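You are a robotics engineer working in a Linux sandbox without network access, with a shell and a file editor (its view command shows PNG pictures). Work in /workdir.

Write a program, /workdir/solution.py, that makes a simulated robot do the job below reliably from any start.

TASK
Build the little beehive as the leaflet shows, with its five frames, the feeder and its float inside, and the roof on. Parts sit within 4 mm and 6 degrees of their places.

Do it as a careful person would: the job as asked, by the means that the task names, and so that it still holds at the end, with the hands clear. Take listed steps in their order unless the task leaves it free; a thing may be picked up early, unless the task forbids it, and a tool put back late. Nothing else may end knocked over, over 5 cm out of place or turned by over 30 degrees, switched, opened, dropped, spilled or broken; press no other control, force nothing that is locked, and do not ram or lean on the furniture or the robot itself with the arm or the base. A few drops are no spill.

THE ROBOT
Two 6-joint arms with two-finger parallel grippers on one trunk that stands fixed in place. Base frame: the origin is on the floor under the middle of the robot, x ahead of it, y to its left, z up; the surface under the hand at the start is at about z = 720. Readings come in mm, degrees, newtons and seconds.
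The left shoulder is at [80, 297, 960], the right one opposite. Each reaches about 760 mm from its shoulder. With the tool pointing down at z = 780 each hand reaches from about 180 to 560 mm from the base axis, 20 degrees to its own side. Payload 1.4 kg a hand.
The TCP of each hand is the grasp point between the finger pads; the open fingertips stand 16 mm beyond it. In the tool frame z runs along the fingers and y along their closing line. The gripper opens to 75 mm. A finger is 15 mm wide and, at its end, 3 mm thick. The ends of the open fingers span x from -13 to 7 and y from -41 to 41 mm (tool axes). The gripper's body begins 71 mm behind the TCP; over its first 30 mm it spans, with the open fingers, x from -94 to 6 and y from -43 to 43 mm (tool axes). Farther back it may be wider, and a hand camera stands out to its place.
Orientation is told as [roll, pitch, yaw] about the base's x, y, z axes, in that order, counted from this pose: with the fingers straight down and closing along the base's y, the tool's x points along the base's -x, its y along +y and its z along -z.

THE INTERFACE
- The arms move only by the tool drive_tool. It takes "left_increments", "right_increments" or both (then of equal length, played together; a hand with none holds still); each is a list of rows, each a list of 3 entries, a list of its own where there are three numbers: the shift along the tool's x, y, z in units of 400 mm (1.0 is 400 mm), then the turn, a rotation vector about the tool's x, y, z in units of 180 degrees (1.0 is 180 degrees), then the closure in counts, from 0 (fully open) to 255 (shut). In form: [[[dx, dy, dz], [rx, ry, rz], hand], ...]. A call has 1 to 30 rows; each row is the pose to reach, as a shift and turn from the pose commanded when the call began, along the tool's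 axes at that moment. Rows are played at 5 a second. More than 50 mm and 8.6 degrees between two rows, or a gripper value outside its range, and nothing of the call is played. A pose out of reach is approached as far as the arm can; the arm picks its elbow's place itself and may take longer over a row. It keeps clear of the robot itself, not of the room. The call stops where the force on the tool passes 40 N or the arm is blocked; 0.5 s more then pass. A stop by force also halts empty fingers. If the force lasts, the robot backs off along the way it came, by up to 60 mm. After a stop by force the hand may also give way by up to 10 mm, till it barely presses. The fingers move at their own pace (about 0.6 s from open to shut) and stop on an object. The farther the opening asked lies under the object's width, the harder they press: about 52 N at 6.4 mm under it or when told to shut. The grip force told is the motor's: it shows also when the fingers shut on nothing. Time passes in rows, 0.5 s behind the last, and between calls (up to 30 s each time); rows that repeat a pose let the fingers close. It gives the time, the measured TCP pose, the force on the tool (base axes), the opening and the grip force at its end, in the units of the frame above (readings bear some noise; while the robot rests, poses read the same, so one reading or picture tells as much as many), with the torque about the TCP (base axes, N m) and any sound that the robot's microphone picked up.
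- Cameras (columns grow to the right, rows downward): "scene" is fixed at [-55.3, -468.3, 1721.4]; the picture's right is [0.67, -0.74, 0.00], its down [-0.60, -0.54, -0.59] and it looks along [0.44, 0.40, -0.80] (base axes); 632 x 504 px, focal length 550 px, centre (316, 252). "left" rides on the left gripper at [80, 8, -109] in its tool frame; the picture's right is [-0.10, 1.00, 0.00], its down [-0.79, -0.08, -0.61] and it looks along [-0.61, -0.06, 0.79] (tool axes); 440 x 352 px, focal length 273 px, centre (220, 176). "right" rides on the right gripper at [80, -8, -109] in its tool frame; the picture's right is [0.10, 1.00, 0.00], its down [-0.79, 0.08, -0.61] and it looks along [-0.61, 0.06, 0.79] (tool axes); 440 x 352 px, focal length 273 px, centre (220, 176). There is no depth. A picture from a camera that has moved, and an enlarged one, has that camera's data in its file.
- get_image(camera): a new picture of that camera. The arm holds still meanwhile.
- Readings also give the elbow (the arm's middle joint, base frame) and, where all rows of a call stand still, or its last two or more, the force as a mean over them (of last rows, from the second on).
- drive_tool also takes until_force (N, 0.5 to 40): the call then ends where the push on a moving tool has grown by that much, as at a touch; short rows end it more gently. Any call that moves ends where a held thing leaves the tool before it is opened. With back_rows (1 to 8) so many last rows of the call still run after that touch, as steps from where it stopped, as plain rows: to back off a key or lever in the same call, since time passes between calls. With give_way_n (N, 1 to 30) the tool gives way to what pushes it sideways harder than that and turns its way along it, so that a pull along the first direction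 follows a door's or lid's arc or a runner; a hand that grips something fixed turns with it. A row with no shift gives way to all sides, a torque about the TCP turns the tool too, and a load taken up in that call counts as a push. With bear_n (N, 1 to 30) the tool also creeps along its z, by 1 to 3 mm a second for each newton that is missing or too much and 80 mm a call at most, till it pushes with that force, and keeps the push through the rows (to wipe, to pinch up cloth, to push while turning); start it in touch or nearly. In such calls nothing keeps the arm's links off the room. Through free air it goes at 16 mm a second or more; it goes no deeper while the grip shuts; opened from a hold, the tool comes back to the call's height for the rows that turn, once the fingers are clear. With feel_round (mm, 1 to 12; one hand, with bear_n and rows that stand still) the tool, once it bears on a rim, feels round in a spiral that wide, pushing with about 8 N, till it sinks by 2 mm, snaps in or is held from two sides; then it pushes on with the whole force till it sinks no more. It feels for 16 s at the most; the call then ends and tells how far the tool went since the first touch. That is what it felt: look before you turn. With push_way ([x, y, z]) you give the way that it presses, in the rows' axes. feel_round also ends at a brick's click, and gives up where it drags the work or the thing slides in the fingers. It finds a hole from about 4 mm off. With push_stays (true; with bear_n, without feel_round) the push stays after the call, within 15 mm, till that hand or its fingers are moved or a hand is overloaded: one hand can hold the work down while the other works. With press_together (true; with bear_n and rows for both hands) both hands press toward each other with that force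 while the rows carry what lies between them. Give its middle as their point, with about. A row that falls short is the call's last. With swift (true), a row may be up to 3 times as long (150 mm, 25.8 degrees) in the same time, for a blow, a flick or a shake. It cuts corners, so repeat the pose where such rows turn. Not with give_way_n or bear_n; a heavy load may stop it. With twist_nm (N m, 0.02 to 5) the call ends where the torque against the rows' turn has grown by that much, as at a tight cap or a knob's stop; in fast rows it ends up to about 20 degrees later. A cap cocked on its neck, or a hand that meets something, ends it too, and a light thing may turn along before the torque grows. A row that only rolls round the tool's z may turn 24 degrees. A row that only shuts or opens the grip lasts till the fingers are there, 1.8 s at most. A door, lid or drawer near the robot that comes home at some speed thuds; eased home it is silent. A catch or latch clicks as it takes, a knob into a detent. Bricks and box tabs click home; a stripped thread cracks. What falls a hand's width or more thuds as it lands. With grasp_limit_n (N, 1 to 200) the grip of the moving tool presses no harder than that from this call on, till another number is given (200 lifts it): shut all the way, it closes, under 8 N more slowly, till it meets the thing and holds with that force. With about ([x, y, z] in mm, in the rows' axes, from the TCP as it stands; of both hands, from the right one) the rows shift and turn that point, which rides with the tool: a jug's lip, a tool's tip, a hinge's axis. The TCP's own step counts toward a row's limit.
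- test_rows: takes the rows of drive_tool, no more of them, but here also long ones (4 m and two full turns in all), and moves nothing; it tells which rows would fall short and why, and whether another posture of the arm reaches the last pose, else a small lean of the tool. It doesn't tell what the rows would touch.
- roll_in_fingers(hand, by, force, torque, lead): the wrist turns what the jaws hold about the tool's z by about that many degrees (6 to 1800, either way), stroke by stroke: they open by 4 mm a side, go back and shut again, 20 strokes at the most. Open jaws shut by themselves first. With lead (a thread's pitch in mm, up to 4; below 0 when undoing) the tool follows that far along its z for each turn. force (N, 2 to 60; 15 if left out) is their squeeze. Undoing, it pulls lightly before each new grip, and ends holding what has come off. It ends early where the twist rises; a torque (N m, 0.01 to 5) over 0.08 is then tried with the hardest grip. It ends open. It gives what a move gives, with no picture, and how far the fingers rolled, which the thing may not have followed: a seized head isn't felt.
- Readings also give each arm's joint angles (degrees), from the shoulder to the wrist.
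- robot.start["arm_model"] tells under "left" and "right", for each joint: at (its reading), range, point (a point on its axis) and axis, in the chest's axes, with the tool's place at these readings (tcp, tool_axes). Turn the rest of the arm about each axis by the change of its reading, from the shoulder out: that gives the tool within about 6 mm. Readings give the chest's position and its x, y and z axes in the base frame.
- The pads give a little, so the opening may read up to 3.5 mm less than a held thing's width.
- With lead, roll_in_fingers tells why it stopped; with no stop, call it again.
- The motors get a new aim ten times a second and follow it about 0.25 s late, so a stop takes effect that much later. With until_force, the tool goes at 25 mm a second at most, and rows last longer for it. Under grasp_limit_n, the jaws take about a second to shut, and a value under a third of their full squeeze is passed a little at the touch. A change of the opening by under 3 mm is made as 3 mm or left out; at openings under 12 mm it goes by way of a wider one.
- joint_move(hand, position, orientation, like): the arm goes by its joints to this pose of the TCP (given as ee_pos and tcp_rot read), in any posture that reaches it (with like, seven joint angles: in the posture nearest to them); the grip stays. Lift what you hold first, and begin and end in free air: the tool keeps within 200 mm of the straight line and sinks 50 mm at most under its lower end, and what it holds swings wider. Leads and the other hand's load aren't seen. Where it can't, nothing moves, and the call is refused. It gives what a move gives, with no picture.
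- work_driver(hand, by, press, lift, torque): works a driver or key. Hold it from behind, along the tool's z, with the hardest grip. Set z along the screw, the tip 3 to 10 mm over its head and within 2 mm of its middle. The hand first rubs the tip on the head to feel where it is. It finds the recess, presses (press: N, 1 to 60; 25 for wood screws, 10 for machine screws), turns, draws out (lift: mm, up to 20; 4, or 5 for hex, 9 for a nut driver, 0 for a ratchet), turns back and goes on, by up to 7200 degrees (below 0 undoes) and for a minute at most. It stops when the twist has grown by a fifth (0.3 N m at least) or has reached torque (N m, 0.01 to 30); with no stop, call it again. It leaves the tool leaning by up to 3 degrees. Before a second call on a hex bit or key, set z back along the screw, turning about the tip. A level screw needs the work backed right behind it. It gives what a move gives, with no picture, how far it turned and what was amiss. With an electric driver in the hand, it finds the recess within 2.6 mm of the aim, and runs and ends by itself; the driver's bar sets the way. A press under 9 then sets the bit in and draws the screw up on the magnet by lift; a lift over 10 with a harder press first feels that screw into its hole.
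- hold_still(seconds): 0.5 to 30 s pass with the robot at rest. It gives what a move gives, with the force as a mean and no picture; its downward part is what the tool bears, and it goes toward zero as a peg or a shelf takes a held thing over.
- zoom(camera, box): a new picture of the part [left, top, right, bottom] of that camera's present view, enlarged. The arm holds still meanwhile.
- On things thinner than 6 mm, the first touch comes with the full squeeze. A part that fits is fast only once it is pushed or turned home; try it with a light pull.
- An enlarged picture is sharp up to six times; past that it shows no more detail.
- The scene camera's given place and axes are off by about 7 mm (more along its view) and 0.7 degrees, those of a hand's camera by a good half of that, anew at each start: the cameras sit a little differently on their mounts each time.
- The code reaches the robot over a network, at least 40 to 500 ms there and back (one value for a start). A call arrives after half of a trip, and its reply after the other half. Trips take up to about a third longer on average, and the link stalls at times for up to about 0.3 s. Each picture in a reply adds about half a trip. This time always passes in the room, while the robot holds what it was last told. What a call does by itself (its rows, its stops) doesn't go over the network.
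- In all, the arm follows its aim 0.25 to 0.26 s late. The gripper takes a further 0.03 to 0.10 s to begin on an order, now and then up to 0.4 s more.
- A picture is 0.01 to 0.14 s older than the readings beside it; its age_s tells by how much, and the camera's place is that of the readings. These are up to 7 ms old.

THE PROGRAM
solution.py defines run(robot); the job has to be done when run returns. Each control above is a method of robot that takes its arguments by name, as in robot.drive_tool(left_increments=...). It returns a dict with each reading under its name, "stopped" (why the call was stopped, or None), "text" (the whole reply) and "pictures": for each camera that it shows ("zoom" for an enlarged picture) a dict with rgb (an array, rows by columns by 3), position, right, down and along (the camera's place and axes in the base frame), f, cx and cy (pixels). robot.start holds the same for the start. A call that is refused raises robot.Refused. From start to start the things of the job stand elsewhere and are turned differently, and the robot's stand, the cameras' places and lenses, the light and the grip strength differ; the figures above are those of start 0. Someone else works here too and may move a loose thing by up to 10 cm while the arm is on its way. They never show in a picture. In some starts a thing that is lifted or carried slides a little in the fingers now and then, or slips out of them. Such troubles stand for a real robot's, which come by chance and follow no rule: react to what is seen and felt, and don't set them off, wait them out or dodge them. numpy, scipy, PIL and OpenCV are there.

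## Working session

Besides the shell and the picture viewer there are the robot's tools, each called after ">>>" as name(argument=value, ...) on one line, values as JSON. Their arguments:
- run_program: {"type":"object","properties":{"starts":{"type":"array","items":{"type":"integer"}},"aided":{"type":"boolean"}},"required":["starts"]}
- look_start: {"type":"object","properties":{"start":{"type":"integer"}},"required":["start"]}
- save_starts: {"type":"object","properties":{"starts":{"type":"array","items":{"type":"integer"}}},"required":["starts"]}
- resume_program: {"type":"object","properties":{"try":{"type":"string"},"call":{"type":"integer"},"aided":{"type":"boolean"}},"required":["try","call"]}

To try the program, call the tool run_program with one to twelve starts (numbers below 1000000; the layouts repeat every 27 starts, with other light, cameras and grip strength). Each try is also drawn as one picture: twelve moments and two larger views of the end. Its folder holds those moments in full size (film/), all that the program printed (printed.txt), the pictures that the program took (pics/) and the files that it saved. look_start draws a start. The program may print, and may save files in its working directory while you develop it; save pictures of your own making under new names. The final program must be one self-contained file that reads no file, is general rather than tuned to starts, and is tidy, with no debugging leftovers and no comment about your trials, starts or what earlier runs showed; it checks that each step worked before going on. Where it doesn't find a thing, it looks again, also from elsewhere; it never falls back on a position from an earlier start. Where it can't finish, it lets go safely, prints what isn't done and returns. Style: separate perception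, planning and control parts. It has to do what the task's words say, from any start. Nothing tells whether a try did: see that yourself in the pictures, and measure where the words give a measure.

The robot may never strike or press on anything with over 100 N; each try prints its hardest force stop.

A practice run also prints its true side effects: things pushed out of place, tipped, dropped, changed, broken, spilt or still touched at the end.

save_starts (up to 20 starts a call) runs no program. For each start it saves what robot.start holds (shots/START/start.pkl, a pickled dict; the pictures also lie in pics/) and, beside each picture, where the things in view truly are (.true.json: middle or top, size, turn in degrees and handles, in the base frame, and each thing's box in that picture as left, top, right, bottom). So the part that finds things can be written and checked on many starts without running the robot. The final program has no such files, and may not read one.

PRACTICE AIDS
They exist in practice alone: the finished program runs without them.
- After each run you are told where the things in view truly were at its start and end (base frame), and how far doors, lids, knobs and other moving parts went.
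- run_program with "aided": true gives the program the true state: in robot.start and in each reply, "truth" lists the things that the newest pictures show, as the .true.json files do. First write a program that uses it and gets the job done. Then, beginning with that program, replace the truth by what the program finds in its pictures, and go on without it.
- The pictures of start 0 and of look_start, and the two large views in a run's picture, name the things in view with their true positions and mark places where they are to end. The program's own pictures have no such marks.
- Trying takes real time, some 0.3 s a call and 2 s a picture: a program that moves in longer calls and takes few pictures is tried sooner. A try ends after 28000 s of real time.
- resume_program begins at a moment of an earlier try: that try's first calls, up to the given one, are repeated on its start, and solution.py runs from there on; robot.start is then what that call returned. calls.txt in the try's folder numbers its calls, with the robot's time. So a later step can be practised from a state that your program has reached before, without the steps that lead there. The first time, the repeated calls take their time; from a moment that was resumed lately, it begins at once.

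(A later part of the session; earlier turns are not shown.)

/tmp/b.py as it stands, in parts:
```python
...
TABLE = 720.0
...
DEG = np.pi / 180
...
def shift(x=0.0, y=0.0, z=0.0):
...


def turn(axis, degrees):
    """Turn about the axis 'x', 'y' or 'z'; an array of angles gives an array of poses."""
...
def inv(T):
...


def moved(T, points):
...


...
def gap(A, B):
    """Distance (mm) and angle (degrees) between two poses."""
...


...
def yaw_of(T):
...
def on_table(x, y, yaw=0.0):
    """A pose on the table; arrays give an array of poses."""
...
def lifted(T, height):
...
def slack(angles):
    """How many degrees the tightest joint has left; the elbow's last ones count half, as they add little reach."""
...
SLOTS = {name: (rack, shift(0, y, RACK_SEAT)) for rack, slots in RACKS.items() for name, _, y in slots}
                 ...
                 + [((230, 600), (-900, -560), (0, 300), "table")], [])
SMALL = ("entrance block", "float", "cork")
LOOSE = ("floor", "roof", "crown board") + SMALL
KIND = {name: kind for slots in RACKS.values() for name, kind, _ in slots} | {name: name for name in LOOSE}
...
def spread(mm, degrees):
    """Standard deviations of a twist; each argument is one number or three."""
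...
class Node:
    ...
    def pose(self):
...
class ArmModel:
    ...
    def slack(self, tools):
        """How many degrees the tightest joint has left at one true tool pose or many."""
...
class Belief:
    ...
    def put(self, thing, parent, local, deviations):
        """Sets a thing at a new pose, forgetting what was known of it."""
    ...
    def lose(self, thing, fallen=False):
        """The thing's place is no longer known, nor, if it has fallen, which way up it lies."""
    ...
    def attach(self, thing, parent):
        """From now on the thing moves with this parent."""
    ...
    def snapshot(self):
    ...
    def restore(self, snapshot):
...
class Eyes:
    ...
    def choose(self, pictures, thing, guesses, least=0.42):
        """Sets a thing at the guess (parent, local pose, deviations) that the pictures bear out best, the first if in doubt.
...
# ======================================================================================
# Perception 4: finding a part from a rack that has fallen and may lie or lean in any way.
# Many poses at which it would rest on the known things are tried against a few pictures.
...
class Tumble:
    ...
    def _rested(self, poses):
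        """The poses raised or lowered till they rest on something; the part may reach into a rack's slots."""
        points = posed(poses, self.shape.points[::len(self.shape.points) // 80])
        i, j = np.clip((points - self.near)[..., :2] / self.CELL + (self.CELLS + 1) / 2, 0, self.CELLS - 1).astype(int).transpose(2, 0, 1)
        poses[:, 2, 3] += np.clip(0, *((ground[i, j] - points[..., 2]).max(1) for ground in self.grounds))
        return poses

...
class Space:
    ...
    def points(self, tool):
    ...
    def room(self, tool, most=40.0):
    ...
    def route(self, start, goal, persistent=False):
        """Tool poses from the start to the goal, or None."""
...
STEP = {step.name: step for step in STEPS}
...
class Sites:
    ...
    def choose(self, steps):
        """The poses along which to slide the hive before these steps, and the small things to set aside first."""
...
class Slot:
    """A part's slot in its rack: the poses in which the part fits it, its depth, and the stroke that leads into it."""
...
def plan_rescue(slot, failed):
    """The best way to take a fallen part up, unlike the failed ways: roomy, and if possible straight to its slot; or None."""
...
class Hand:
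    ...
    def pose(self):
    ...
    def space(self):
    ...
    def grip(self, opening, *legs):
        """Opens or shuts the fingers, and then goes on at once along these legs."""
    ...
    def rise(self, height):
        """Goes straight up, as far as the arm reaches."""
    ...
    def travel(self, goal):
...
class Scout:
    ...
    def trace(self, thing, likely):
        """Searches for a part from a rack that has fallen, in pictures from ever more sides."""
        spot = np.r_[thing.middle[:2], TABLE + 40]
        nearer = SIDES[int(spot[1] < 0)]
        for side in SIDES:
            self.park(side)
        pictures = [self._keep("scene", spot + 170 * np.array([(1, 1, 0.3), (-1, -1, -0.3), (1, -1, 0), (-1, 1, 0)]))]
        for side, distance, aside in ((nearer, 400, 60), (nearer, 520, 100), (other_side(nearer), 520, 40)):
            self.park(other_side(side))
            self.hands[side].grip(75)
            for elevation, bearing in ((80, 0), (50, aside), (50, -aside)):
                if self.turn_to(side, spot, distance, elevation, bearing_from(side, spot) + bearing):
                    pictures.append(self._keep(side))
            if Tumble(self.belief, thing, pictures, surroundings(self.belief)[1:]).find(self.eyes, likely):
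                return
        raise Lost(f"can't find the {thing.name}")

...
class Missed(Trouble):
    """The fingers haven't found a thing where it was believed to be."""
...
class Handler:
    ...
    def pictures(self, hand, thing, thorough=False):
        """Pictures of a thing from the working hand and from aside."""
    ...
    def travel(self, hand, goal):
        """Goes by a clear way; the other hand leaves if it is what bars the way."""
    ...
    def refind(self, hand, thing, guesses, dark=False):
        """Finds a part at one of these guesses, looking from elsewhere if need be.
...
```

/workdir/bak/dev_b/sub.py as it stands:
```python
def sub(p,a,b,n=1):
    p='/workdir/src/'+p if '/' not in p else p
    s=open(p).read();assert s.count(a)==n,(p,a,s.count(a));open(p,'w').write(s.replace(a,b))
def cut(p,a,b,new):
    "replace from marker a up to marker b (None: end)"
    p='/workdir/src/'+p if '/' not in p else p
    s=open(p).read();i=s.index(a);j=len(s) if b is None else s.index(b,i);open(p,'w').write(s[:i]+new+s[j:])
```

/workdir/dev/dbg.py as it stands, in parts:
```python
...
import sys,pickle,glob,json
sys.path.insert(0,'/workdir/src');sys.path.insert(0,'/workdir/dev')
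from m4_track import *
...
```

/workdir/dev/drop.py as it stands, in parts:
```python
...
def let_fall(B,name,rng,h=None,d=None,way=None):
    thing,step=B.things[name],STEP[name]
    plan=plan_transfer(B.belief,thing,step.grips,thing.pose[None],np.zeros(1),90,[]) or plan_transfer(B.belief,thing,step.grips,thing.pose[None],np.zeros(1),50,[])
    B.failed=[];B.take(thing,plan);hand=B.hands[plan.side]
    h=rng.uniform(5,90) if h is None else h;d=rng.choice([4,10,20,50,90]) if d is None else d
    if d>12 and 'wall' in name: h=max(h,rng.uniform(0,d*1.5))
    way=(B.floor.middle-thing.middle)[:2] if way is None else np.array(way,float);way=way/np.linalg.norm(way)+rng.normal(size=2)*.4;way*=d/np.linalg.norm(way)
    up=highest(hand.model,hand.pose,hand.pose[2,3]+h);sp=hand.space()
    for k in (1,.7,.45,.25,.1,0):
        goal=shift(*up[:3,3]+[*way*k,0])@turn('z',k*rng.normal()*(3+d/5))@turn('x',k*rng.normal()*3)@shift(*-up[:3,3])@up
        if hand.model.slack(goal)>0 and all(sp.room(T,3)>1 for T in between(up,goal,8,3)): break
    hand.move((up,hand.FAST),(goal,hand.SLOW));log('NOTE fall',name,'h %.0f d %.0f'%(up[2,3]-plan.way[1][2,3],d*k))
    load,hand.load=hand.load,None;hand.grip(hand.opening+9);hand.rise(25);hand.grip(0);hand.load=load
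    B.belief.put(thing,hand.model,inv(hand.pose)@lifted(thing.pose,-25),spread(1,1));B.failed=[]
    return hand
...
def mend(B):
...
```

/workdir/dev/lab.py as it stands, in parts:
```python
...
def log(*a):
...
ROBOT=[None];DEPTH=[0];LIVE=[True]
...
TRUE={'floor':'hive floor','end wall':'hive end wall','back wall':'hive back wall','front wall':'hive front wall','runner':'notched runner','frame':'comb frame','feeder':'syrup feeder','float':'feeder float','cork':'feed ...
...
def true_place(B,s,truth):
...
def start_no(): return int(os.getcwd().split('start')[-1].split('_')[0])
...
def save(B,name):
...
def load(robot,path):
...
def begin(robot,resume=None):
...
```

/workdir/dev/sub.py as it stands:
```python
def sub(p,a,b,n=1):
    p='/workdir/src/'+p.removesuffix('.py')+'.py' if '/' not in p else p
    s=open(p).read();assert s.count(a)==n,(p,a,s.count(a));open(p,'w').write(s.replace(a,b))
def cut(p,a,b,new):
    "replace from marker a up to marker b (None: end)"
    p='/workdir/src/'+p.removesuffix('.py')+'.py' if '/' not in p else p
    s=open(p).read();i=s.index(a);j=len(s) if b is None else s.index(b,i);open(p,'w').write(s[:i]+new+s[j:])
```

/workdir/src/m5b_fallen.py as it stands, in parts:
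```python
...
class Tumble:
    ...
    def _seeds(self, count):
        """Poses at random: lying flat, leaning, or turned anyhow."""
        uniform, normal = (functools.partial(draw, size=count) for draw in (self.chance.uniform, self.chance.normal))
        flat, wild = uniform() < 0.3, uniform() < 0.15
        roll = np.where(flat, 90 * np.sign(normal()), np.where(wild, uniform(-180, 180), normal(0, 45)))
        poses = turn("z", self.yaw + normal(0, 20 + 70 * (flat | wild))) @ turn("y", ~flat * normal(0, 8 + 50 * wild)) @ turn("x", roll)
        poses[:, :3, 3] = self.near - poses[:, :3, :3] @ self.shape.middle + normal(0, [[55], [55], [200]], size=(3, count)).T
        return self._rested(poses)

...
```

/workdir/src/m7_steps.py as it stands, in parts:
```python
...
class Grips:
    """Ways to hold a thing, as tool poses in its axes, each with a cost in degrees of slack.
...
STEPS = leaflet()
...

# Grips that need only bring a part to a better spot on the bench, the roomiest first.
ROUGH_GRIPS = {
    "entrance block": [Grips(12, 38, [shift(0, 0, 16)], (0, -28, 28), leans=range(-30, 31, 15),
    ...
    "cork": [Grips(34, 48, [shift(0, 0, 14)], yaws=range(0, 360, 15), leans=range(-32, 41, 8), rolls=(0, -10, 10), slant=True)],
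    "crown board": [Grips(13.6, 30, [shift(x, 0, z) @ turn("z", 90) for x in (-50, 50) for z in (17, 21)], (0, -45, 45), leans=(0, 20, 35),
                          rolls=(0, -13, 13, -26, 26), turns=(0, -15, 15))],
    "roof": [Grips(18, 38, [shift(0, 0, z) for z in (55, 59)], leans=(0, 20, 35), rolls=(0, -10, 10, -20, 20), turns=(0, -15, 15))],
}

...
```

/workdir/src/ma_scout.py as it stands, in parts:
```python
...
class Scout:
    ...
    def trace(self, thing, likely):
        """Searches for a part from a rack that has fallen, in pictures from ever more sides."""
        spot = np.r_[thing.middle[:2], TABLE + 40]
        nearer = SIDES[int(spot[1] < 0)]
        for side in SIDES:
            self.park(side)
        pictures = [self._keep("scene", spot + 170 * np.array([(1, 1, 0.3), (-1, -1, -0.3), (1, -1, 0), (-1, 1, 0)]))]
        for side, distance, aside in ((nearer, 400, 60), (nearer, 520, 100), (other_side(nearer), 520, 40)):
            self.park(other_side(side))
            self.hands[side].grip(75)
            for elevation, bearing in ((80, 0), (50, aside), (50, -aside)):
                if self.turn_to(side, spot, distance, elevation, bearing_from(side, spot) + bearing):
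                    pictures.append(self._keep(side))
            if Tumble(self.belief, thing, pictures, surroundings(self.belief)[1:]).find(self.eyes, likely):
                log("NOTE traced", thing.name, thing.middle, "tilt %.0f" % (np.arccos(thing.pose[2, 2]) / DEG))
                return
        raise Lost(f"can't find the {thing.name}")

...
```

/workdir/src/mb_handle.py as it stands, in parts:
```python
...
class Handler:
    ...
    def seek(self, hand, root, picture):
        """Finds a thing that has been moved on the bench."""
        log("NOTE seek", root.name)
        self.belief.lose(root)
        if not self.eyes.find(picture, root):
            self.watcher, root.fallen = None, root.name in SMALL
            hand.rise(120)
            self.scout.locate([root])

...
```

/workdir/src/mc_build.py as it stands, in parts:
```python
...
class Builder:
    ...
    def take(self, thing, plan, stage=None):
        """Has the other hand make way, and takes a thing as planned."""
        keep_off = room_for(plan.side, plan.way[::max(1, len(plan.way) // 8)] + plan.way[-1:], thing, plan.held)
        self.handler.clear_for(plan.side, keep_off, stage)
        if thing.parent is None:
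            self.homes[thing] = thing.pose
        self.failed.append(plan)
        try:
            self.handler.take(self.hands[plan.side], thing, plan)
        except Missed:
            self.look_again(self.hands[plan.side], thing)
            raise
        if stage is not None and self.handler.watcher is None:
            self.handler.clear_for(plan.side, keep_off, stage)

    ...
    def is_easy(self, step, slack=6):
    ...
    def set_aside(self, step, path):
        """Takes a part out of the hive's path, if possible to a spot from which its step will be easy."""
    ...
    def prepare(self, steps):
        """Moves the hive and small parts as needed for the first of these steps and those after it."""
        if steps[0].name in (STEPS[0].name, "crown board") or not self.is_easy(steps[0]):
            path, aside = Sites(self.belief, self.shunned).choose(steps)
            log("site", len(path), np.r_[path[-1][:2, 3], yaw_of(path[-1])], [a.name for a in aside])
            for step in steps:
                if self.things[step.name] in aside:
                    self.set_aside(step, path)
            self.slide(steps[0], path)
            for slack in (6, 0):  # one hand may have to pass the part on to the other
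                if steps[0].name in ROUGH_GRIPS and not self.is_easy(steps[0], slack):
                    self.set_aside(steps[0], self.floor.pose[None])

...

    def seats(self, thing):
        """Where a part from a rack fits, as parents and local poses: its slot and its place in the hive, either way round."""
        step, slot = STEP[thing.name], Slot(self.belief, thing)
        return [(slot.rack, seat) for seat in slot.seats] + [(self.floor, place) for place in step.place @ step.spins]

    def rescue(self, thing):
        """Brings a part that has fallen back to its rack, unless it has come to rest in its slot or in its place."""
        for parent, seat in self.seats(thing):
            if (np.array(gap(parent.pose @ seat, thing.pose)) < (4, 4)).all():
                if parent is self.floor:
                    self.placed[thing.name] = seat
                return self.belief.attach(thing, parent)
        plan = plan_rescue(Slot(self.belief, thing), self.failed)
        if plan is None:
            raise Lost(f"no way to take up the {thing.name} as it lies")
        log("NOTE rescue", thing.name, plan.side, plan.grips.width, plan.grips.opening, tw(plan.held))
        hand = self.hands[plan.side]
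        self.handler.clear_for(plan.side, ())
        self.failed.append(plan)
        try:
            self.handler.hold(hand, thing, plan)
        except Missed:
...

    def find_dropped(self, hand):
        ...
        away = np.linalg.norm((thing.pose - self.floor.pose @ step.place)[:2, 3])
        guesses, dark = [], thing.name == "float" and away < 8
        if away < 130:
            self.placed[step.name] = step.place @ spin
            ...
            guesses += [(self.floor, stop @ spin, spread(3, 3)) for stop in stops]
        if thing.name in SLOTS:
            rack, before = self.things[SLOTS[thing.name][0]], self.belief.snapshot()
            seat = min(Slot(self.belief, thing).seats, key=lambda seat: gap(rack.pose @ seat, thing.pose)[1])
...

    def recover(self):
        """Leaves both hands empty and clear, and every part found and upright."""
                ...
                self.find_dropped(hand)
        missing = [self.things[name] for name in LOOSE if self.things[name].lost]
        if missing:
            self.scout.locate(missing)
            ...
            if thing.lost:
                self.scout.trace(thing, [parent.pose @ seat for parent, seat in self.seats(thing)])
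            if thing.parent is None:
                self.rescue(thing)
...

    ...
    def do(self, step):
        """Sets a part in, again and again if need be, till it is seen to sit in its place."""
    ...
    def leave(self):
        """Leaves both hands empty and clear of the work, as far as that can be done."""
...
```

```bash
cd /workdir
cat > /tmp/e1.py <<'EOF'
import sys;sys.path.insert(0,'/workdir/dev')
from sub import *
sub('m2_shapes.py','''SMALL = ("entrance block", "float", "cork")
LOOSE = ("floor", "roof", "crown board") + SMALL''','''SMALL, LIDS = ("entrance block", "float", "cork"), ("roof", "crown board")
LOOSE = ("floor", *LIDS, *SMALL)''')
f='m5b_fallen.py'
sub(f,'''# Perception 4: finding a part from a rack that has fallen and may lie or lean in any way.''','''# Perception 4: finding a large part that has fallen and may lie or lean in any way.''')
sub(f,'''        poses[:, 2, 3] += np.clip(0, *((ground[i, j] - points[..., 2]).max(1) for ground in self.grounds))
''','''        least, most = ((ground[i, j] - points[..., 2]).max(1) for ground in self.grounds)
        poses[:, 2, 3] += np.clip(0, least, most + max(self.shape.bounds[0, 2], 0))
''')
sub(f,'''        """The poses raised or lowered till they rest on something; the part may reach into a rack's slots."""''',
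'''        """The poses raised or lowered till they rest on something; the part may reach into a rack's slots, or stand on a hidden foot."""''')
sub('ma_scout.py','''        """Searches for a part from a rack that has fallen, in pictures from ever more sides."""''','''        """Searches for a large part that has fallen, in pictures from ever more sides."""''')
sub('mb_handle.py','''        log("NOTE seek", root.name)
        self.belief.lose(root)
''','''        log("NOTE seek", root.name)
        self.belief.lose(root)
        if root.name in LIDS and root.fallen:
            raise Missed(f"the {root.name} doesn't lie as it seemed to")
''')
f='mc_build.py'
sub(f,'''        if thing.parent is None:
            self.homes[thing] = thing.pose
''','''        if thing.parent is None and not thing.fallen:
            self.homes[thing] = thing.pose
''')
sub(f,'''            raise
        if stage is not None and self.handler.watcher is None:''','''            raise
        thing.fallen = False
        if stage is not None and self.handler.watcher is None:''')
sub(f,'''        if steps[0].name in (STEPS[0].name, "crown board") or not self.is_easy(steps[0]):
''','''        if steps[0].name in LIDS and self.things[steps[0].name].fallen:  # it may lean on the hive, which has to stay
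            if self.is_easy(steps[0], 0):
                return
            self.set_aside(steps[0], self.floor.pose[None])
        if steps[0].name in (STEPS[0].name, "crown board") or not self.is_easy(steps[0]):
''')
cut(f,'''        if thing.name in SLOTS:
            rack, before''','''    def recover(self):''','''        if thing.name in SMALL:
            if not guesses or isinstance(thing.shape, Toppled):
                return self.belief.lose(thing, fallen=True)
            self.belief.put(thing, *guesses[0])
            return self.handler.refind(hand, thing, guesses, dark=thing.name == "float" and away < 8)
        if thing.name in SLOTS:
            rack = self.things[SLOTS[thing.name][0]]
            seat = min(Slot(self.belief, thing).seats, key=lambda seat: gap(rack.pose @ seat, thing.pose)[1])
            guesses += [(rack, seat @ shift(0, 0, abs(tilt)) @ turn("y", tilt), spread(3, 3)) for tilt in (0, 6, -6)]
        else:
            guesses += [(None, on_table(*thing.pose[:2, 3], yaw_of(thing.pose)), self.eyes.NUDGE + spread((0, 0, 2), (2, 2, 0)))]
        before = self.belief.snapshot()
        self.belief.put(thing, *guesses[0])
        if not self.eyes.choose(self.handler.pictures(hand, thing, thorough=True), thing, guesses, 0.68)[0]:
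            self.belief.restore(before)
            self.belief.lose(thing)
        thing.fallen = thing.name in LIDS and thing.parent is None
        log("NOTE refound", thing.name, thing.lost, thing.parent and thing.parent.name, tw(thing.local))

''')
sub(f,'''        guesses, dark = [], thing.name == "float" and away < 8
''','''        guesses = []
''')
sub(f,'''        missing = [self.things[name] for name in LOOSE if self.things[name].lost]
''','''        for lid in map(self.things.get, LIDS):
            if lid.lost and lid.fallen:
                with contextlib.suppress(Lost):
                    self.scout.trace(lid, [on_table(*lid.pose[:2, 3], yaw_of(lid.pose))])
        missing = [self.things[name] for name in LOOSE if self.things[name].lost]
''')
f='m7_steps.py'
sub(f,'''    "crown board": [Grips(13.6, 30, [shift(x, 0, z) @ turn("z", 90) for x in (-50, 50) for z in (17, 21)], (0, -45, 45), leans=(0, 20, 35),
                          rolls=(0, -13, 13, -26, 26), turns=(0, -15, 15))],
    "roof": [Grips(18, 38, [shift(0, 0, z) for z in (55, 59)], leans=(0, 20, 35), rolls=(0, -10, 10, -20, 20), turns=(0, -15, 15))],
''','''    "crown board": [Grips(13.6, 30, [shift(x, 0, z) @ turn("z", 90) for x in (-50, 50) for z in (17, 21)], (0, -45, 45), leans=leans,
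                          rolls=(0, -13, 13, -26, 26), turns=turns, slant=slant) for leans, turns, slant in LID_APPROACHES],
    "roof": [Grips(18, 38, [shift(0, 0, z) for z in (55, 59)], leans=leans, rolls=(0, -10, 10, -20, 20), turns=turns, slant=slant)
             for leans, turns, slant in LID_APPROACHES],
''')
sub(f,'''# Grips that need only bring a part to a better spot on the bench, the roomiest first.
''','''# Leans, turns and slant of the hand for a lid that lies level, and for one that leans on something.
LID_APPROACHES = ((0, 20, 35), (0, -15, 15), False), (range(-30, 46, 15), [0], True)

# Grips that need only bring a part to a better spot on the bench, the roomiest first.
''')
EOF
python3 /tmp/e1.py; python3 dev/build.py /tmp/b.py; grep -n "def find_dropped" -A36 src/mc_build.py; grep -n "rough_grips\|ROUGH_GRIPS" src/*.py; cat dev/fake.py | head -80
```

```text
3230 lines; unused: [] ; long: 0 ; log/tw: []
343:    def find_dropped(self, hand):
344-        """Looks for the load that has slipped out: in its place or caught above it, back in its rack, or on the bench below."""
345-        thing, hand.load = hand.load, None
346-        step = STEP[thing.name]
347-        self.belief.attach(thing, None)
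348-        hand.rise(20)
349-        spin = min(step.spins, key=lambda spin: gap(self.floor.pose @ step.place @ spin, thing.pose)[1])
350-        away = np.linalg.norm((thing.pose - self.floor.pose @ step.place)[:2, 3])
351-        guesses = []
352-        if away < 130:
353-            self.placed[step.name] = step.place @ spin
354-            stops = [step.place] + [lifted(step.entry, rim) for rim, _ in step.rims or [(3, 0)]]
355-            guesses += [(self.floor, stop @ spin, spread(3, 3)) for stop in stops]
356-        if thing.name in SMALL:
357-            if not guesses or isinstance(thing.shape, Toppled):
358-                return self.belief.lose(thing, fallen=True)
359-            self.belief.put(thing, *guesses[0])
360-            return self.handler.refind(hand, thing, guesses, dark=thing.name == "float" and away < 8)
361-        if thing.name in SLOTS:
362-            rack = self.things[SLOTS[thing.name][0]]
363-            seat = min(Slot(self.belief, thing).seats, key=lambda seat: gap(rack.pose @ seat, thing.pose)[1])
364-            guesses += [(rack, seat @ shift(0, 0, abs(tilt)) @ turn("y", tilt), spread(3, 3)) for tilt in (0, 6, -6)]
365-        else:
366-            guesses += [(None, on_table(*thing.pose[:2, 3], yaw_of(thing.pose)), self.eyes.NUDGE + spread((0, 0, 2), (2, 2, 0)))]
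367-        before = self.belief.snapshot()
368-        self.belief.put(thing, *guesses[0])
369-        if not self.eyes.choose(self.handler.pictures(hand, thing, thorough=True), thing, guesses, 0.68)[0]:
370-            self.belief.restore(before)
371-            self.belief.lose(thing)
372-        thing.fallen = thing.name in LIDS and thing.parent is None
373-        log("NOTE refound", thing.name, thing.lost, thing.parent and thing.parent.name, tw(thing.local))
374-
375-    def recover(self):
376-        """Leaves both hands empty and clear, and every part found and upright."""
377-        for hand in self.hands.values():
378-            if hand.load is None and hand.pose[2, 3] < TABLE + POST_TOP + 20:
379-                if hand.closure == 255 and hand.opening > 2:
src/m7_steps.py:107:ROUGH_GRIPS = {
src/m7_steps.py:165:def rough_grips(belief, thing, gone=()):
src/m7_steps.py:167:    return (grips for grips in ROUGH_GRIPS[thing.name] if any(grasps_at_hand(belief, thing, grips, gone)))
src/m8_site.py:119:        if thing.name in SMALL or (thing.name in ROUGH_GRIPS and direct.max() < 3):
src/m8_site.py:120:            rough = next(rough_grips(belief, thing, gone), grips)
src/m8_site.py:130:        at_hand = thing in self.small and not shunned[0] and any(rough_grips(belief, thing))
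src/mc_build.py:202:        for grips in rough_grips(self.belief, thing):
src/mc_build.py:252:                if steps[0].name in ROUGH_GRIPS and not self.is_easy(steps[0], slack):
"fake.py 'seeds': whole job on a kinematic robot with perfect sight; seeds <14 are real layouts, others mixed at random"
from lab import *
import m5_search,m9_hand
LAY={0:(475,370,(484,187,179),(434,-365,111),(557,755,158),(309,352,83),(348,-11,87),(317,80)),
1:(525,220,(493,47,-81),(501,-523,0),(494,624,47),(337,242,118),(354,-188,128),(379,-272)),
2:(475,370,(422,183,97),(467,-373,83),(513,765,152),(291,600,76),(291,-266,68),(279,21)),
3:(425,320,(405,141,170),(469,-437,159),(574,742,25),(230,274,112),(276,-260,18),(224,-64)),
4:(425,320,(440,144,-95),(507,-397,149),(474,719,162),(240,375,27),(282,-68,34),(243,-163)),
5:(375,170,(312,15,-86),(446,-585,10),(442,559,63),(193,360,149),(247,-288,90),(489,-77)),
7:(475,170,(466,-29,178),(459,-542,93),(500,566,128),(296,374,107),(285,4,83),(375,-320)),
8:(375,220,(419,46,-100),(261,-518,100),(373,632,35),(186,230,114),(215,-296,151),(189,-32)),
10:(525,220,(539,45,-83),(533,-466,173),(456,598,8),(321,324,87),(335,-220,65),(343,103)),
11:(475,270,(470,98,-95),(393,-457,67),(458,654,38),(276,157,50),(378,-124,101),(311,-133)),
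12:(425,320,(377,170,-18),(428,-424,152),(415,719,64),(255,539,88),(319,-147,-1),(294,-18)),
13:(375,320,(372,140,-88),(400,-424,116),(331,718,96),(205,145,99),(262,-97,132),(232,-186))}
MORE={18:(475,320,(398,175,0),(505,-421,60),(502,695,168),(550,560,4),(301,-84,58),(330,-20))}
def lay_out(b,seed):
    if seed==1018: LAY[18]=MORE[18];r=lay_out(b,18);del LAY[18];return r
    rng=np.random.default_rng(seed);K=list(LAY)
    X,Y=LAY[seed][:2] if seed in LAY else (rng.choice([375,375,425,475,525]),rng.choice([170,220,270,320,370]))
    put=lambda n,*p:b.put(b.things[n],None,on_table(*p),spread(.1,.1))
    put('runner rack',X,Y);put('wall rack',X,Y+83.1);put('frame rack',X+30,Y-342.3)
    for j,n in enumerate(LOOSE):
        for _ in range(999):
            if seed in LAY: put(n,*LAY[seed][2+j]);break
            L=LAY[rng.choice(K)];p=L[2+j];b.things[n].lost=True;O=bystanders(b,None);s=(6,6) if n=='floor' else (10,40)
            put(n,p[0]-L[0]+X+rng.normal()*s[0],p[1]-L[1]+Y+rng.normal()*s[1],p[2]+rng.normal()*3+180*rng.integers(2) if n=='floor' else rng.uniform(0,180))
            P=moved(b.things[n].pose,SKIN[b.things[n].shape])[:,:2]
            if min(ground_distance(P,o).min() for o in O)>(3 if n=='floor' else 20) and b.things[n].middle[0]>max(182,X-206) and P[:,0].min()>X-245 and (n=='floor' or min(np.linalg.norm(b.things[n].middle[:2]-SHOULDER[k][:2]) for k in SIDES)<685): break
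    return X,Y
class FakeFit:
    pictures=[None]
    def denies(s,t): return False
    def shows(s,t): return True
    def seen(s,t): return .9,99
class Fake:
    class Refused(Exception): pass
    def __init__(s,start): s.start=start;s.n=0;s.cmd={k:tool_reading(start,k) for k in SIDES};s.open={k:75. for k in SIDES};s.truth=[];s.hits={}
    def drive_tool(s,**a):
        s.n+=1;side='left' if 'left_increments' in a else 'right';rows=a[side+'_increments'];c0=last=s.cmd[side];b=s.B.belief;arm=b.arms[side];h=s.B.hands[side];old=arm.reading
        assert 1<=len(rows)<=30
        for r in rows:
            T=c0@step(np.r_[np.array(r[0])*400,np.array(r[1])*np.pi]);d,an=gap(last,T);assert d<50 and an<8.6,(d,an);last=T
            if d>1:
                arm.reading=T;arm.refresh();sp=h.space();sl=slack(joint_angles(side,T))
                if sl<-.5: s.hit('limit',sl)
                if clearance(moved(T,sp.bare_hand),TRUNK,5)<0: s.hit('body',clearance(moved(T,sp.bare_hand),TRUNK,5))
                if clearance(sp.points(arm.pose),sp.other_arm,50)<47: s.hit('ARM',clearance(sp.points(arm.pose),sp.other_arm,50)-47)
                if h.load is not None and h.load.corners[:,2].min()<TABLE+3 and room_to_ends(b,h.load.corners)<5: s.hit('END',room_to_ends(b,h.load.corners))
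                if not(h.closure==255 and h.load is None):
                    v=sp.room(arm.pose,1) if h.load is None else min(clearance(sp.points(arm.pose),sp.fixed[1:],1)+(0 if d>15 else 30),clearance(sp.points(arm.pose),sp.other_arm,1))
                    if v<-2.5: s.hit(blame(b,sp,arm.pose),v)
        s.cmd[side]=arm.reading=last;arm.refresh();want=75*(1-rows[-1][2]/255)
        if h.load is not None and want<1: want=s.open[side]
        elif want<1:
            K=b.known();w=s.open[side]/2;sh=[(t.shape,t.pose) for t in K];P=[[moved(arm.pose,(x,g*w,z)) for x in(-5,0,5) for z in(2,8,12,15)] for g in(-1,1)]
            want=max(0,2*w-sum(min(cast(sh,p,-g*arm.pose[None,:3,1])[0][0] for p in Q) for g,Q in zip((-1,1),P))-.8)
            if want>2 and s.plan_w: want=s.plan_w-.8
        arm.reading=old;arm.refresh();s.open[side]=want
        R=(last@inv(DOWN))[:3,:3];rpy=np.array([np.arctan2(R[2,1],R[2,2]),-np.arcsin(R[2,0]),np.arctan2(R[1,0],R[0,0])])/DEG
        return {side+'_ee_pos':last[:3,3],side+'_tcp_rot':rpy,side+'_grip_width':want,side+'_force':[0,0,0],'stopped':None,'text':''}
    def hit(s,k,v):
        if k=='backdrop/load' and s.step in('roof','crown board') and v>-25: return
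        if s.step.startswith('runner') and 'wall/hand' in k and v>-3.6: return
        key=(k,s.step,*[f.name for f in traceback.extract_stack() if 'src' in f.filename][-5:-2]);s.hits[key]=min(s.hits.get(key,0),round(float(v)))
def choose(s,p,t,g,least=0): s.belief.put(t,*g[0]);return True,True
Eyes.take=lambda *a,**k:None;Eyes.explain=lambda *a,**k:FakeFit();Eyes.choose=choose
_grasp=Handler.grasp
def grasp(s,hand,thing,tool,grips): hand.robot.plan_w=grips.width;_grasp(s,hand,thing,tool,grips);hand.robot.plan_w=0
Handler.grasp=grasp
def setup(seed):
    LIVE[0]=False;st=list(LAY)[seed%len(LAY)] if seed not in LAY else seed
    r=ROBOT[0]=Fake(pickle.load(open(f'/workdir/shots/{st}/start.pkl','rb')));B=r.B=Builder(r);r.plan_w=0;r.step=''
    fs=sorted(glob.glob('/workdir/runs/02[34]_start%d/cp*.pkl'%st),key=lambda f:int(f.split('cp')[-1][:-4]));old=pickle.load(open(fs[1],'rb'))[1].belief
    for k in SIDES:
        a=B.belief.arms[k];a.errors=old.arms[k].errors;a.base.local=old.arms[k].base.local;r.cmd[k]=a.reading=B.hands[k].command=a.command_for(PARKED[k]);a.refresh()
    return B,r,lay_out(B.belief,seed)
def job(seed,verbose=False):
    B,r,XY=setup(seed);out=[];t0=time.time();b=B.belief
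    def lg(*a):
```

```bash
cd /workdir; cat > /tmp/e1.py <<'EOF'
import sys;sys.path.insert(0,'/workdir/dev')
from sub import *
f='mc_build.py'
cut(f,'''    def seats(self, thing):''','''        plan = plan_rescue(''','''    def trace(self, thing):
        """Searches for a large part that has fallen, and notes if it has come to rest in its place or in its slot."""
        step = STEP[thing.name]
        seats = [(self.floor, place) for place in step.place @ step.spins]
        if thing.name in SLOTS:
            slot = Slot(self.belief, thing)
            seats += [(slot.rack, seat) for seat in slot.seats]
        self.scout.trace(thing, [parent.pose @ seat for parent, seat in seats])
        for parent, seat in seats:
            if (np.array(gap(parent.pose @ seat, thing.pose)) < (4, 4)).all():
                if parent is self.floor:
                    self.placed[thing.name] = seat
                return self.belief.attach(thing, parent)

    def rescue(self, thing):
        """Brings a part that has fallen back to its rack."""
''')
sub(f,'''                    self.scout.trace(lid, [on_table(*lid.pose[:2, 3], yaw_of(lid.pose))])
''','''                    self.trace(lid)
''')
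sub(f,'''                self.scout.trace(thing, [parent.pose @ seat for parent, seat in self.seats(thing)])
''','''                self.trace(thing)
''')
EOF
python3 /tmp/e1.py; python3 dev/build.py /tmp/b.py; grep -n "seats(" dev/*.py | head; python3 - <<'EOF'
import sys,json;sys.path.insert(0,'/workdir/dev')
import numpy as np
for n in (747,750,753):
    d=json.load(open(f'/workdir/runs/062_start1011/pics/{n}_left.json'));print(n,{k:v for k,v in d.items() if k in('position','along','right','down')})
    R=np.array([d['right'],d['down'],d['along']]).T
    M=np.array([[-0.10,1,0],[-.79,-.08,-.61],[-.61,-.06,.79]]).T
    Rt=R@np.linalg.inv(M);print('tcp',np.array(d['position'])-Rt@[80,8,-109],Rt.round(2))
EOF
```

```text
3234 lines; unused: [] ; long: 0 ; log/tw: []
747 {'position': [464.5, 635.3, 859.4], 'right': [-0.5054, -0.8627, 0.0193], 'down': [-0.6715, 0.4072, 0.619], 'along': [-0.5419, 0.2998, -0.7852]}
tcp [393.38860967 674.68095047 751.01780272] [[ 0.91 -0.41 -0.02]
 [-0.42 -0.9  -0.01]
 [-0.01  0.02 -1.  ]]
750 {'position': [464.5, 633.0, 893.4], 'right': [-0.5047, -0.8626, 0.0339], 'down': [-0.6641, 0.4132, 0.623], 'along': [-0.5514, 0.292, -0.7815]}
tcp [392.07754153 671.3048092  785.50373295] [[ 0.91 -0.41 -0.03]
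 [-0.42 -0.9  -0.02]
 [-0.02  0.03 -1.  ]]
753 {'position': [357.2, 421.6, 1231.2], 'right': [-0.687, -0.5813, -0.436], 'down': [-0.7049, 0.3874, 0.5943], 'along': [-0.1766, 0.7156, -0.6759]}
tcp [ 335.69717764  517.32052601 1137.76447216] [[ 0.73 -0.61  0.29]
 [-0.68 -0.65  0.33]
 [-0.01 -0.44 -0.9 ]]
```

```bash
cd /workdir; cat > /tmp/e1.py <<'EOF'
import sys;sys.path.insert(0,'/workdir/dev')
from sub import *
f='m5b_fallen.py'
sub(f,'''        poses[:, :3, 3] = self.near - poses[:, :3, :3] @ self.shape.middle + normal(0, [[55], [55], [200]], size=(3, count)).T
''','''        scatter = max(55, 0.22 * (self.near[2] - TABLE))
        poses[:, :3, 3] = self.near - poses[:, :3, :3] @ self.shape.middle + normal(0, [[scatter], [scatter], [200]], size=(3, count)).T
''')
EOF
python3 /tmp/e1.py; cat > dev/lids.py <<'EOF'
"lets the crown board and the roof fall, to practise finding them and taking them up"
from drop import *
def fall(B,name,xy,z,rng):
    thing,step=B.things[name],STEP[name];B.failed=[]
    if B.floor not in thing.line: B.prepare([s for s in STEPS[STEPS.index(step):]])
    plan,spin=B.plan(step);B.take(thing,plan);hand=B.hands[plan.side];sp=hand.space();g=inv(thing.local)
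    yaws=yaw_of(thing.pose)+np.array(sorted(range(-90,91,10),key=abs))+rng.uniform(-5,5)
    pose=next(P for y in yaws for P in [shift(0,0,z)@on_table(*xy,y)] if hand.model.slack(P@g)>3 and hand.model.slack(lifted(P@g,25))>0 and sp.room(P@g,10)>5 and sp.route(hand.pose,P@g,persistent=True))
    hand.travel(pose@g);log('NOTE fall',name,tw(thing.pose))
    load,hand.load=hand.load,None;hand.grip(hand.opening+12);hand.rise(25);hand.grip(0);hand.load=load
    B.belief.put(thing,hand.model,inv(hand.pose)@lifted(thing.pose,-25),spread(1,1));B.failed=[]
def truth_of(B,name):
    ROBOT[0].truth=[]
    for c in ('scene','left','right'): B.eyes.take(c)
    T=[u for u in ROBOT[0].truth if u['name']==TRUE.get(name,name)]
    return T and [T[-1][k] for k in('centre','yaw','tilt')]
def lids(robot,resume,jobs):
    B=begin(robot,resume);rng=np.random.default_rng(start_no())
    for name,base,xy,z in jobs:
        step=STEP[name]
        try:
            if base is not None:
                T=B.things[base].pose
                fall(B,name,moved(T,(*xy,0))[:2],z,rng);save(B,'fallen '+name)
                ok=mend(B);t=B.things[name];log('RESULT found',ok,t.middle,'tilt %.0f'%(np.arccos(t.pose[2,2])/DEG),truth_of(B,name))
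            B.do(step);log('RESULT placed',name,true_place(B,step,ROBOT[0].truth));print(ROBOT[0].n,name,'ok')
        except Exception as e: log(traceback.format_exc());print('failed',name,repr(e));return
    B.leave()
EOF
cat > solution.py <<'EOF'
import sys; sys.path.insert(0,'/workdir/dev')
from lids import *
def run(robot): lids(robot,('59.313',708),[('crown board','wall rack',(-60,200),130),('crown board','wall rack',(0,70),150),('crown board','floor',(35,20),175),
    ('crown board','floor',(-175,0),190),('cork',None,0,0),('roof','frame rack',(-20,-260),130),('roof','floor',(30,-25),200),('roof','floor',(185,0),200)])
EOF
```

```text
(no output)
```

>>> resume_program(try="059_start313", call=708, aided=true)

```text
start 313: the program ran to its end; ended at 1808 s after 390 calls; force stops 0; side effects: hv roof is still touched; picture: runs/063_start313/film.png
truly, at the start (base frame, mm): hive floor middle [389.0, 43.0, 785.0], turned -95.0 degrees; hive end wall middle [425.0, 430.0, 785.0], turned -90.0 degrees; hive end wall middle [425.0, 393.0, 785.0], turned -90.0 degrees; hive front wall middle [425.0, 349.0, 785.0], turned 0.0 degrees; hive back wall middle [425.0, 296.0, 785.0], turned 0.0 degrees; notched runner middle [425.0, 253.0, 743.0], turned 0.0 degrees; notched runner middle [425.0, 220.0, 743.0], turned 0.0 degrees; comb frame middle [455.0, -122.0, 774.0], turned -90.0 degrees; comb frame middle [455.0, -162.0, 774.0], turned -90.0 degrees; comb frame middle [455.0, -202.0, 774.0], turned -90.0 degrees; comb frame middle [455.0, -242.0, 774.0], turned -90.0 degrees; comb frame middle [455.0, -282.0, 774.0], turned -90.0 degrees; syrup feeder middle [455.0, -322.0, 774.0], turned -90.0 degrees; entrance block middle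 [250.0, 226.0, 735.0], turned -117.0 degrees; crown board middle [437.0, 612.0, 734.0], turned 0.0 degrees; hive roof middle [399.0, -544.0, 754.0], turned 169.0 degrees
truly, at the end (base frame, mm): hive floor middle [347.0, 56.0, 785.0], turned -105.0 degrees; hive end wall middle [392.0, 153.0, 792.0], turned -105.0 degrees; hive front wall middle [297.0, 67.0, 792.0], turned 75.0 degrees; comb frame middle [360.0, 37.0, 794.0], turned -105.0 degrees; entrance block middle [281.0, 73.0, 750.0], turned -105.0 degrees; crown board middle [366.0, 51.0, 859.0], turned -103.0 degrees; feed hole cork middle [347.0, 71.0, 872.0], turned 32.0 degrees; hive roof middle [198.0, 17.0, 822.0], turned -88.0 degrees; leaflet middle [698.0, -30.0, 853.0], turned -92.0 degrees
768 crown board ok
829 crown board ok
890 crown board ok
954 crown board ok
1002 cork ok
1069 roof ok
1098 no way to set the roof aside
1098 no way to set the roof aside
1098 no way to set the roof aside
1098 no way to set the roof aside
1098 no way to set the roof aside
1098 no way to set the roof aside
1098 no way to set the roof aside
1098 no way to set the roof aside
failed roof Trouble("the roof isn't in its place")
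```

```bash
cd /workdir; grep -v " align \| pushed \| watch \| down " runs/063_start313/log.txt
```

```text
708 site 1 374.8 49.7 -104.7 []
715 reach crown board 0.3 -0.1 0.3 0.0 -0.0 0.1
718 in hand 13.5 -0.2 0.0 0.1 -0.1 -0.1 -0.1
719 NOTE fall crown board 373.8 497.4 846.7 -0.6 0.4 1.5
722 == fallen crown board t=44
725 choose crown board 0.65/605
725 NOTE refound crown board True None 376.1 500.2 854.7 0.3 -0.4 2.3
734 choose crown board 0.87/1129 0.87/1132 0.87/1126 0.82/642 0.83/597 0.67/655 0.83/595 0.83/599 0.18/1162 0.19/1117 0.83/14 0.70/17
734 NOTE traced crown board 378.0 517.2 749.8 tilt 13
737 RESULT found True 378.0 517.2 749.8 tilt 13 [[368.0, 520.0, 748.0], 0.0, 13]
737 plan crown board left 6
744 reach crown board 0.5 0.3 -0.2 -0.0 0.3 0.1
747 in hand 13.5 0.4 0.1 0.4 -0.1 -0.0 -0.1
768 choose crown board 0.89/995 0.89/997
768 placed 0.1 1.0 0.0 0.0 -0.1 -0.1
768 RESULT placed crown board -0.3 1.5 0.3 0.0 0.0
775 reach crown board 1.0 -0.4 -0.0 0.1 0.1 -0.3
778 in hand 13.5 0.9 0.1 0.2 -0.1 -0.0 -0.3
779 NOTE fall crown board 436.0 370.2 870.8 0.4 0.8 -105.1
780 !!  ['heard: thud']
782 == fallen crown board t=245
785 choose crown board 0.53/117
785 NOTE refound crown board True None 438.9 368.9 876.0 0.7 -0.2 -105.6
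794 choose crown board 0.87/1064 0.87/1070 0.82/575 0.82/575 0.82/577 0.15/438 0.10/523 0.14/649 0.16/630 0.17/664 0.11/221 0.11/224
794 NOTE traced crown board 437.2 371.7 772.4 tilt 0
797 RESULT found True 437.2 371.7 772.4 tilt 0 [[428.0, 375.0, 770.0], -106.0, 0]
797 plan crown board left 6
804 reach crown board -0.5 -1.7 -0.4 0.0 -0.2 0.0
806 reach crown board -1.7 -0.9 -0.2 0.0 -0.1 0.0
808 reach crown board 0.0 -0.2 0.8 0.1 -0.1 0.1
811 in hand 13.5 0.2 0.3 0.8 0.1 -0.0 -0.0
829 choose crown board 0.88/1025 0.88/1024
829 placed 0.4 0.3 0.1 0.0 -0.1 0.2
829 RESULT placed crown board -0.1 0.5 0.3 0.0 0.0
836 reach crown board 0.9 -0.0 -0.7 -0.2 0.2 0.1
839 in hand 13.5 0.9 0.2 -0.8 -0.2 0.1 0.1
840 NOTE fall crown board 381.4 11.9 893.4 -0.1 1.0 -102.5
843 == fallen crown board t=420
846 choose crown board 0.12/577 0.40/604 0.00/0
846 NOTE refound crown board True None 386.5 9.8 899.3 0.6 0.1 -102.0
856 choose crown board 0.87/1100 0.87/1104 0.82/566 0.87/1090 0.82/567 0.36/564 0.39/568 0.72/561 0.82/564 0.87/1098 0.10/1157 0.10/1159
856 NOTE traced crown board 380.6 13.3 866.9 tilt 0
859 RESULT found True 380.6 13.3 866.9 tilt 0 [[371.0, 17.0, 864.0], -102.0, 0]
859 plan crown board left 6
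866 reach crown board 0.2 0.0 0.3 -0.1 0.1 0.0
869 in hand 13.5 0.1 0.2 0.2 -0.2 0.0 -0.1
890 choose crown board 0.88/1042 0.88/1044
890 placed -0.0 0.3 0.3 0.1 -0.1 -0.1
890 RESULT placed crown board -0.1 0.5 0.3 0.0 0.0
897 reach crown board -0.3 -0.0 -0.8 0.0 0.0 -0.3
900 in hand 13.5 0.2 0.1 -0.6 -0.1 -0.1 -0.3
901 NOTE fall crown board 420.1 219.2 907.5 0.2 1.3 -105.7
904 == fallen crown board t=641
907 choose crown board 0.20/138
907 NOTE refound crown board True None 421.4 217.3 914.6 0.6 0.1 -105.9
916 choose crown board 0.86/1132 0.86/1128 0.86/1129 0.79/606 0.86/1124 0.69/611 0.61/575 0.75/615 0.74/622 0.60/542 0.14/893 0.15/886
916 NOTE traced crown board 426.6 227.8 825.4 tilt 30
919 RESULT found True 426.6 227.8 825.4 tilt 30 [[417.0, 230.0, 823.0], -108.0, 30]
919 plan crown board left 94
926 reach crown board -0.9 -1.8 -0.1 0.2 0.5 -0.1
928 reach crown board 0.1 -1.7 0.3 0.2 0.1 0.2
930 reach crown board -0.4 -1.2 0.2 0.1 -0.1 0.3
933 in hand 13.5 -0.4 0.2 0.0 -0.0 -0.1 0.3
954 choose crown board 0.88/1089 0.88/1089
954 placed -0.1 -0.8 0.1 -0.0 0.1 0.2
954 RESULT placed crown board -0.3 1.5 0.3 1.0 0.0
954 plan cork right 31
962 reach cork 1.5 -0.5 -1.9 -0.4 0.1 -0.3
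964 reach cork 0.3 -1.4 -2.0 0.3 0.0 -0.2
966 reach cork 1.0 -0.5 -0.0 0.1 -0.0 -0.0
969 in hand 32.1 1.7 -0.2 0.4 0.0 -1.1 -0.0
1002 choose cork 0.91/109 0.90/108
1002 placed 1.9 0.4 -0.3 -0.2 -0.5 -0.0
1002 RESULT placed cork -1.6 2.2 0.5 11.0 0.0
1010 reach roof 0.0 1.8 0.0 -0.0 -0.1 0.0
1012 reach roof 1.7 -0.4 0.4 0.2 0.0 0.1
1014 reach roof -0.1 -1.0 -0.2 0.1 0.1 0.1
1017 in hand 17.7 -0.2 0.1 0.1 0.1 0.0 0.1
1018 NOTE fall roof 429.8 -380.2 841.4 4.1 -0.5 170.8
1019 !!  ['heard: thud']
1021 == fallen roof t=995
1024 choose roof 0.92/73
1024 NOTE refound roof False None 433.4 -382.8 725.3 -2.8 -8.7 169.0
1027 RESULT found True 432.0 -386.2 759.1 tilt 6 [[420.0, -378.0, 763.0], 168.0, 6]
1027 plan roof right 14
1034 reach roof 0.8 1.2 -1.2 0.1 -0.4 0.3
1036 reach roof 0.9 1.0 0.5 0.0 -0.3 0.3
1039 in hand 17.7 2.0 0.2 1.0 0.1 0.1 0.2
1069 choose roof 0.86/746 0.86/747
1069 placed -0.3 1.8 0.2 0.1 -0.1 0.1
1069 RESULT placed roof -0.6 2.5 0.5 0.0 0.0
1076 reach roof 0.8 0.3 -0.7 -0.2 -0.0 0.2
1079 in hand 17.7 2.4 0.1 -0.4 0.1 -0.8 -0.1
1080 NOTE fall roof 337.8 20.2 911.3 -2.4 -0.6 -106.9
1083 == fallen roof t=1172
1086 choose roof 0.05/451 0.02/475 0.00/26
1086 NOTE refound roof True None 344.6 26.8 925.2 1.0 -0.2 -107.0
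1095 choose roof 0.85/472 0.86/474 0.74/504 0.86/468 0.86/470 0.84/470 0.74/502 0.74/502 0.74/500 0.86/469 0.08/1006 0.09/995
1095 NOTE traced roof 205.9 14.2 822.7 tilt 76
1098 RESULT found True 205.9 14.2 822.7 tilt 76 [[198.0, 17.0, 822.0], -88.0, 77]
1098 PRINT no way to set the roof aside
1098 PRINT no way to set the roof aside
1098 PRINT no way to set the roof aside
1098 PRINT no way to set the roof aside
1098 PRINT no way to set the roof aside
1098 PRINT no way to set the roof aside
1098 PRINT no way to set the roof aside
1098 PRINT no way to set the roof aside
1098 Traceback (most recent call last):
  File "/workdir/dev/lids.py", line 26, in lids
    B.do(step);log('RESULT placed',name,true_place(B,step,ROBOT[0].truth));print(ROBOT[0].n,name,'ok')
    ~~~~^^^^^^
  File "/workdir/src/mc_build.py", line 438, in do
    raise Trouble(f"the {step.name} isn't in its place")
m9_hand.Trouble: the roof isn't in its place
```

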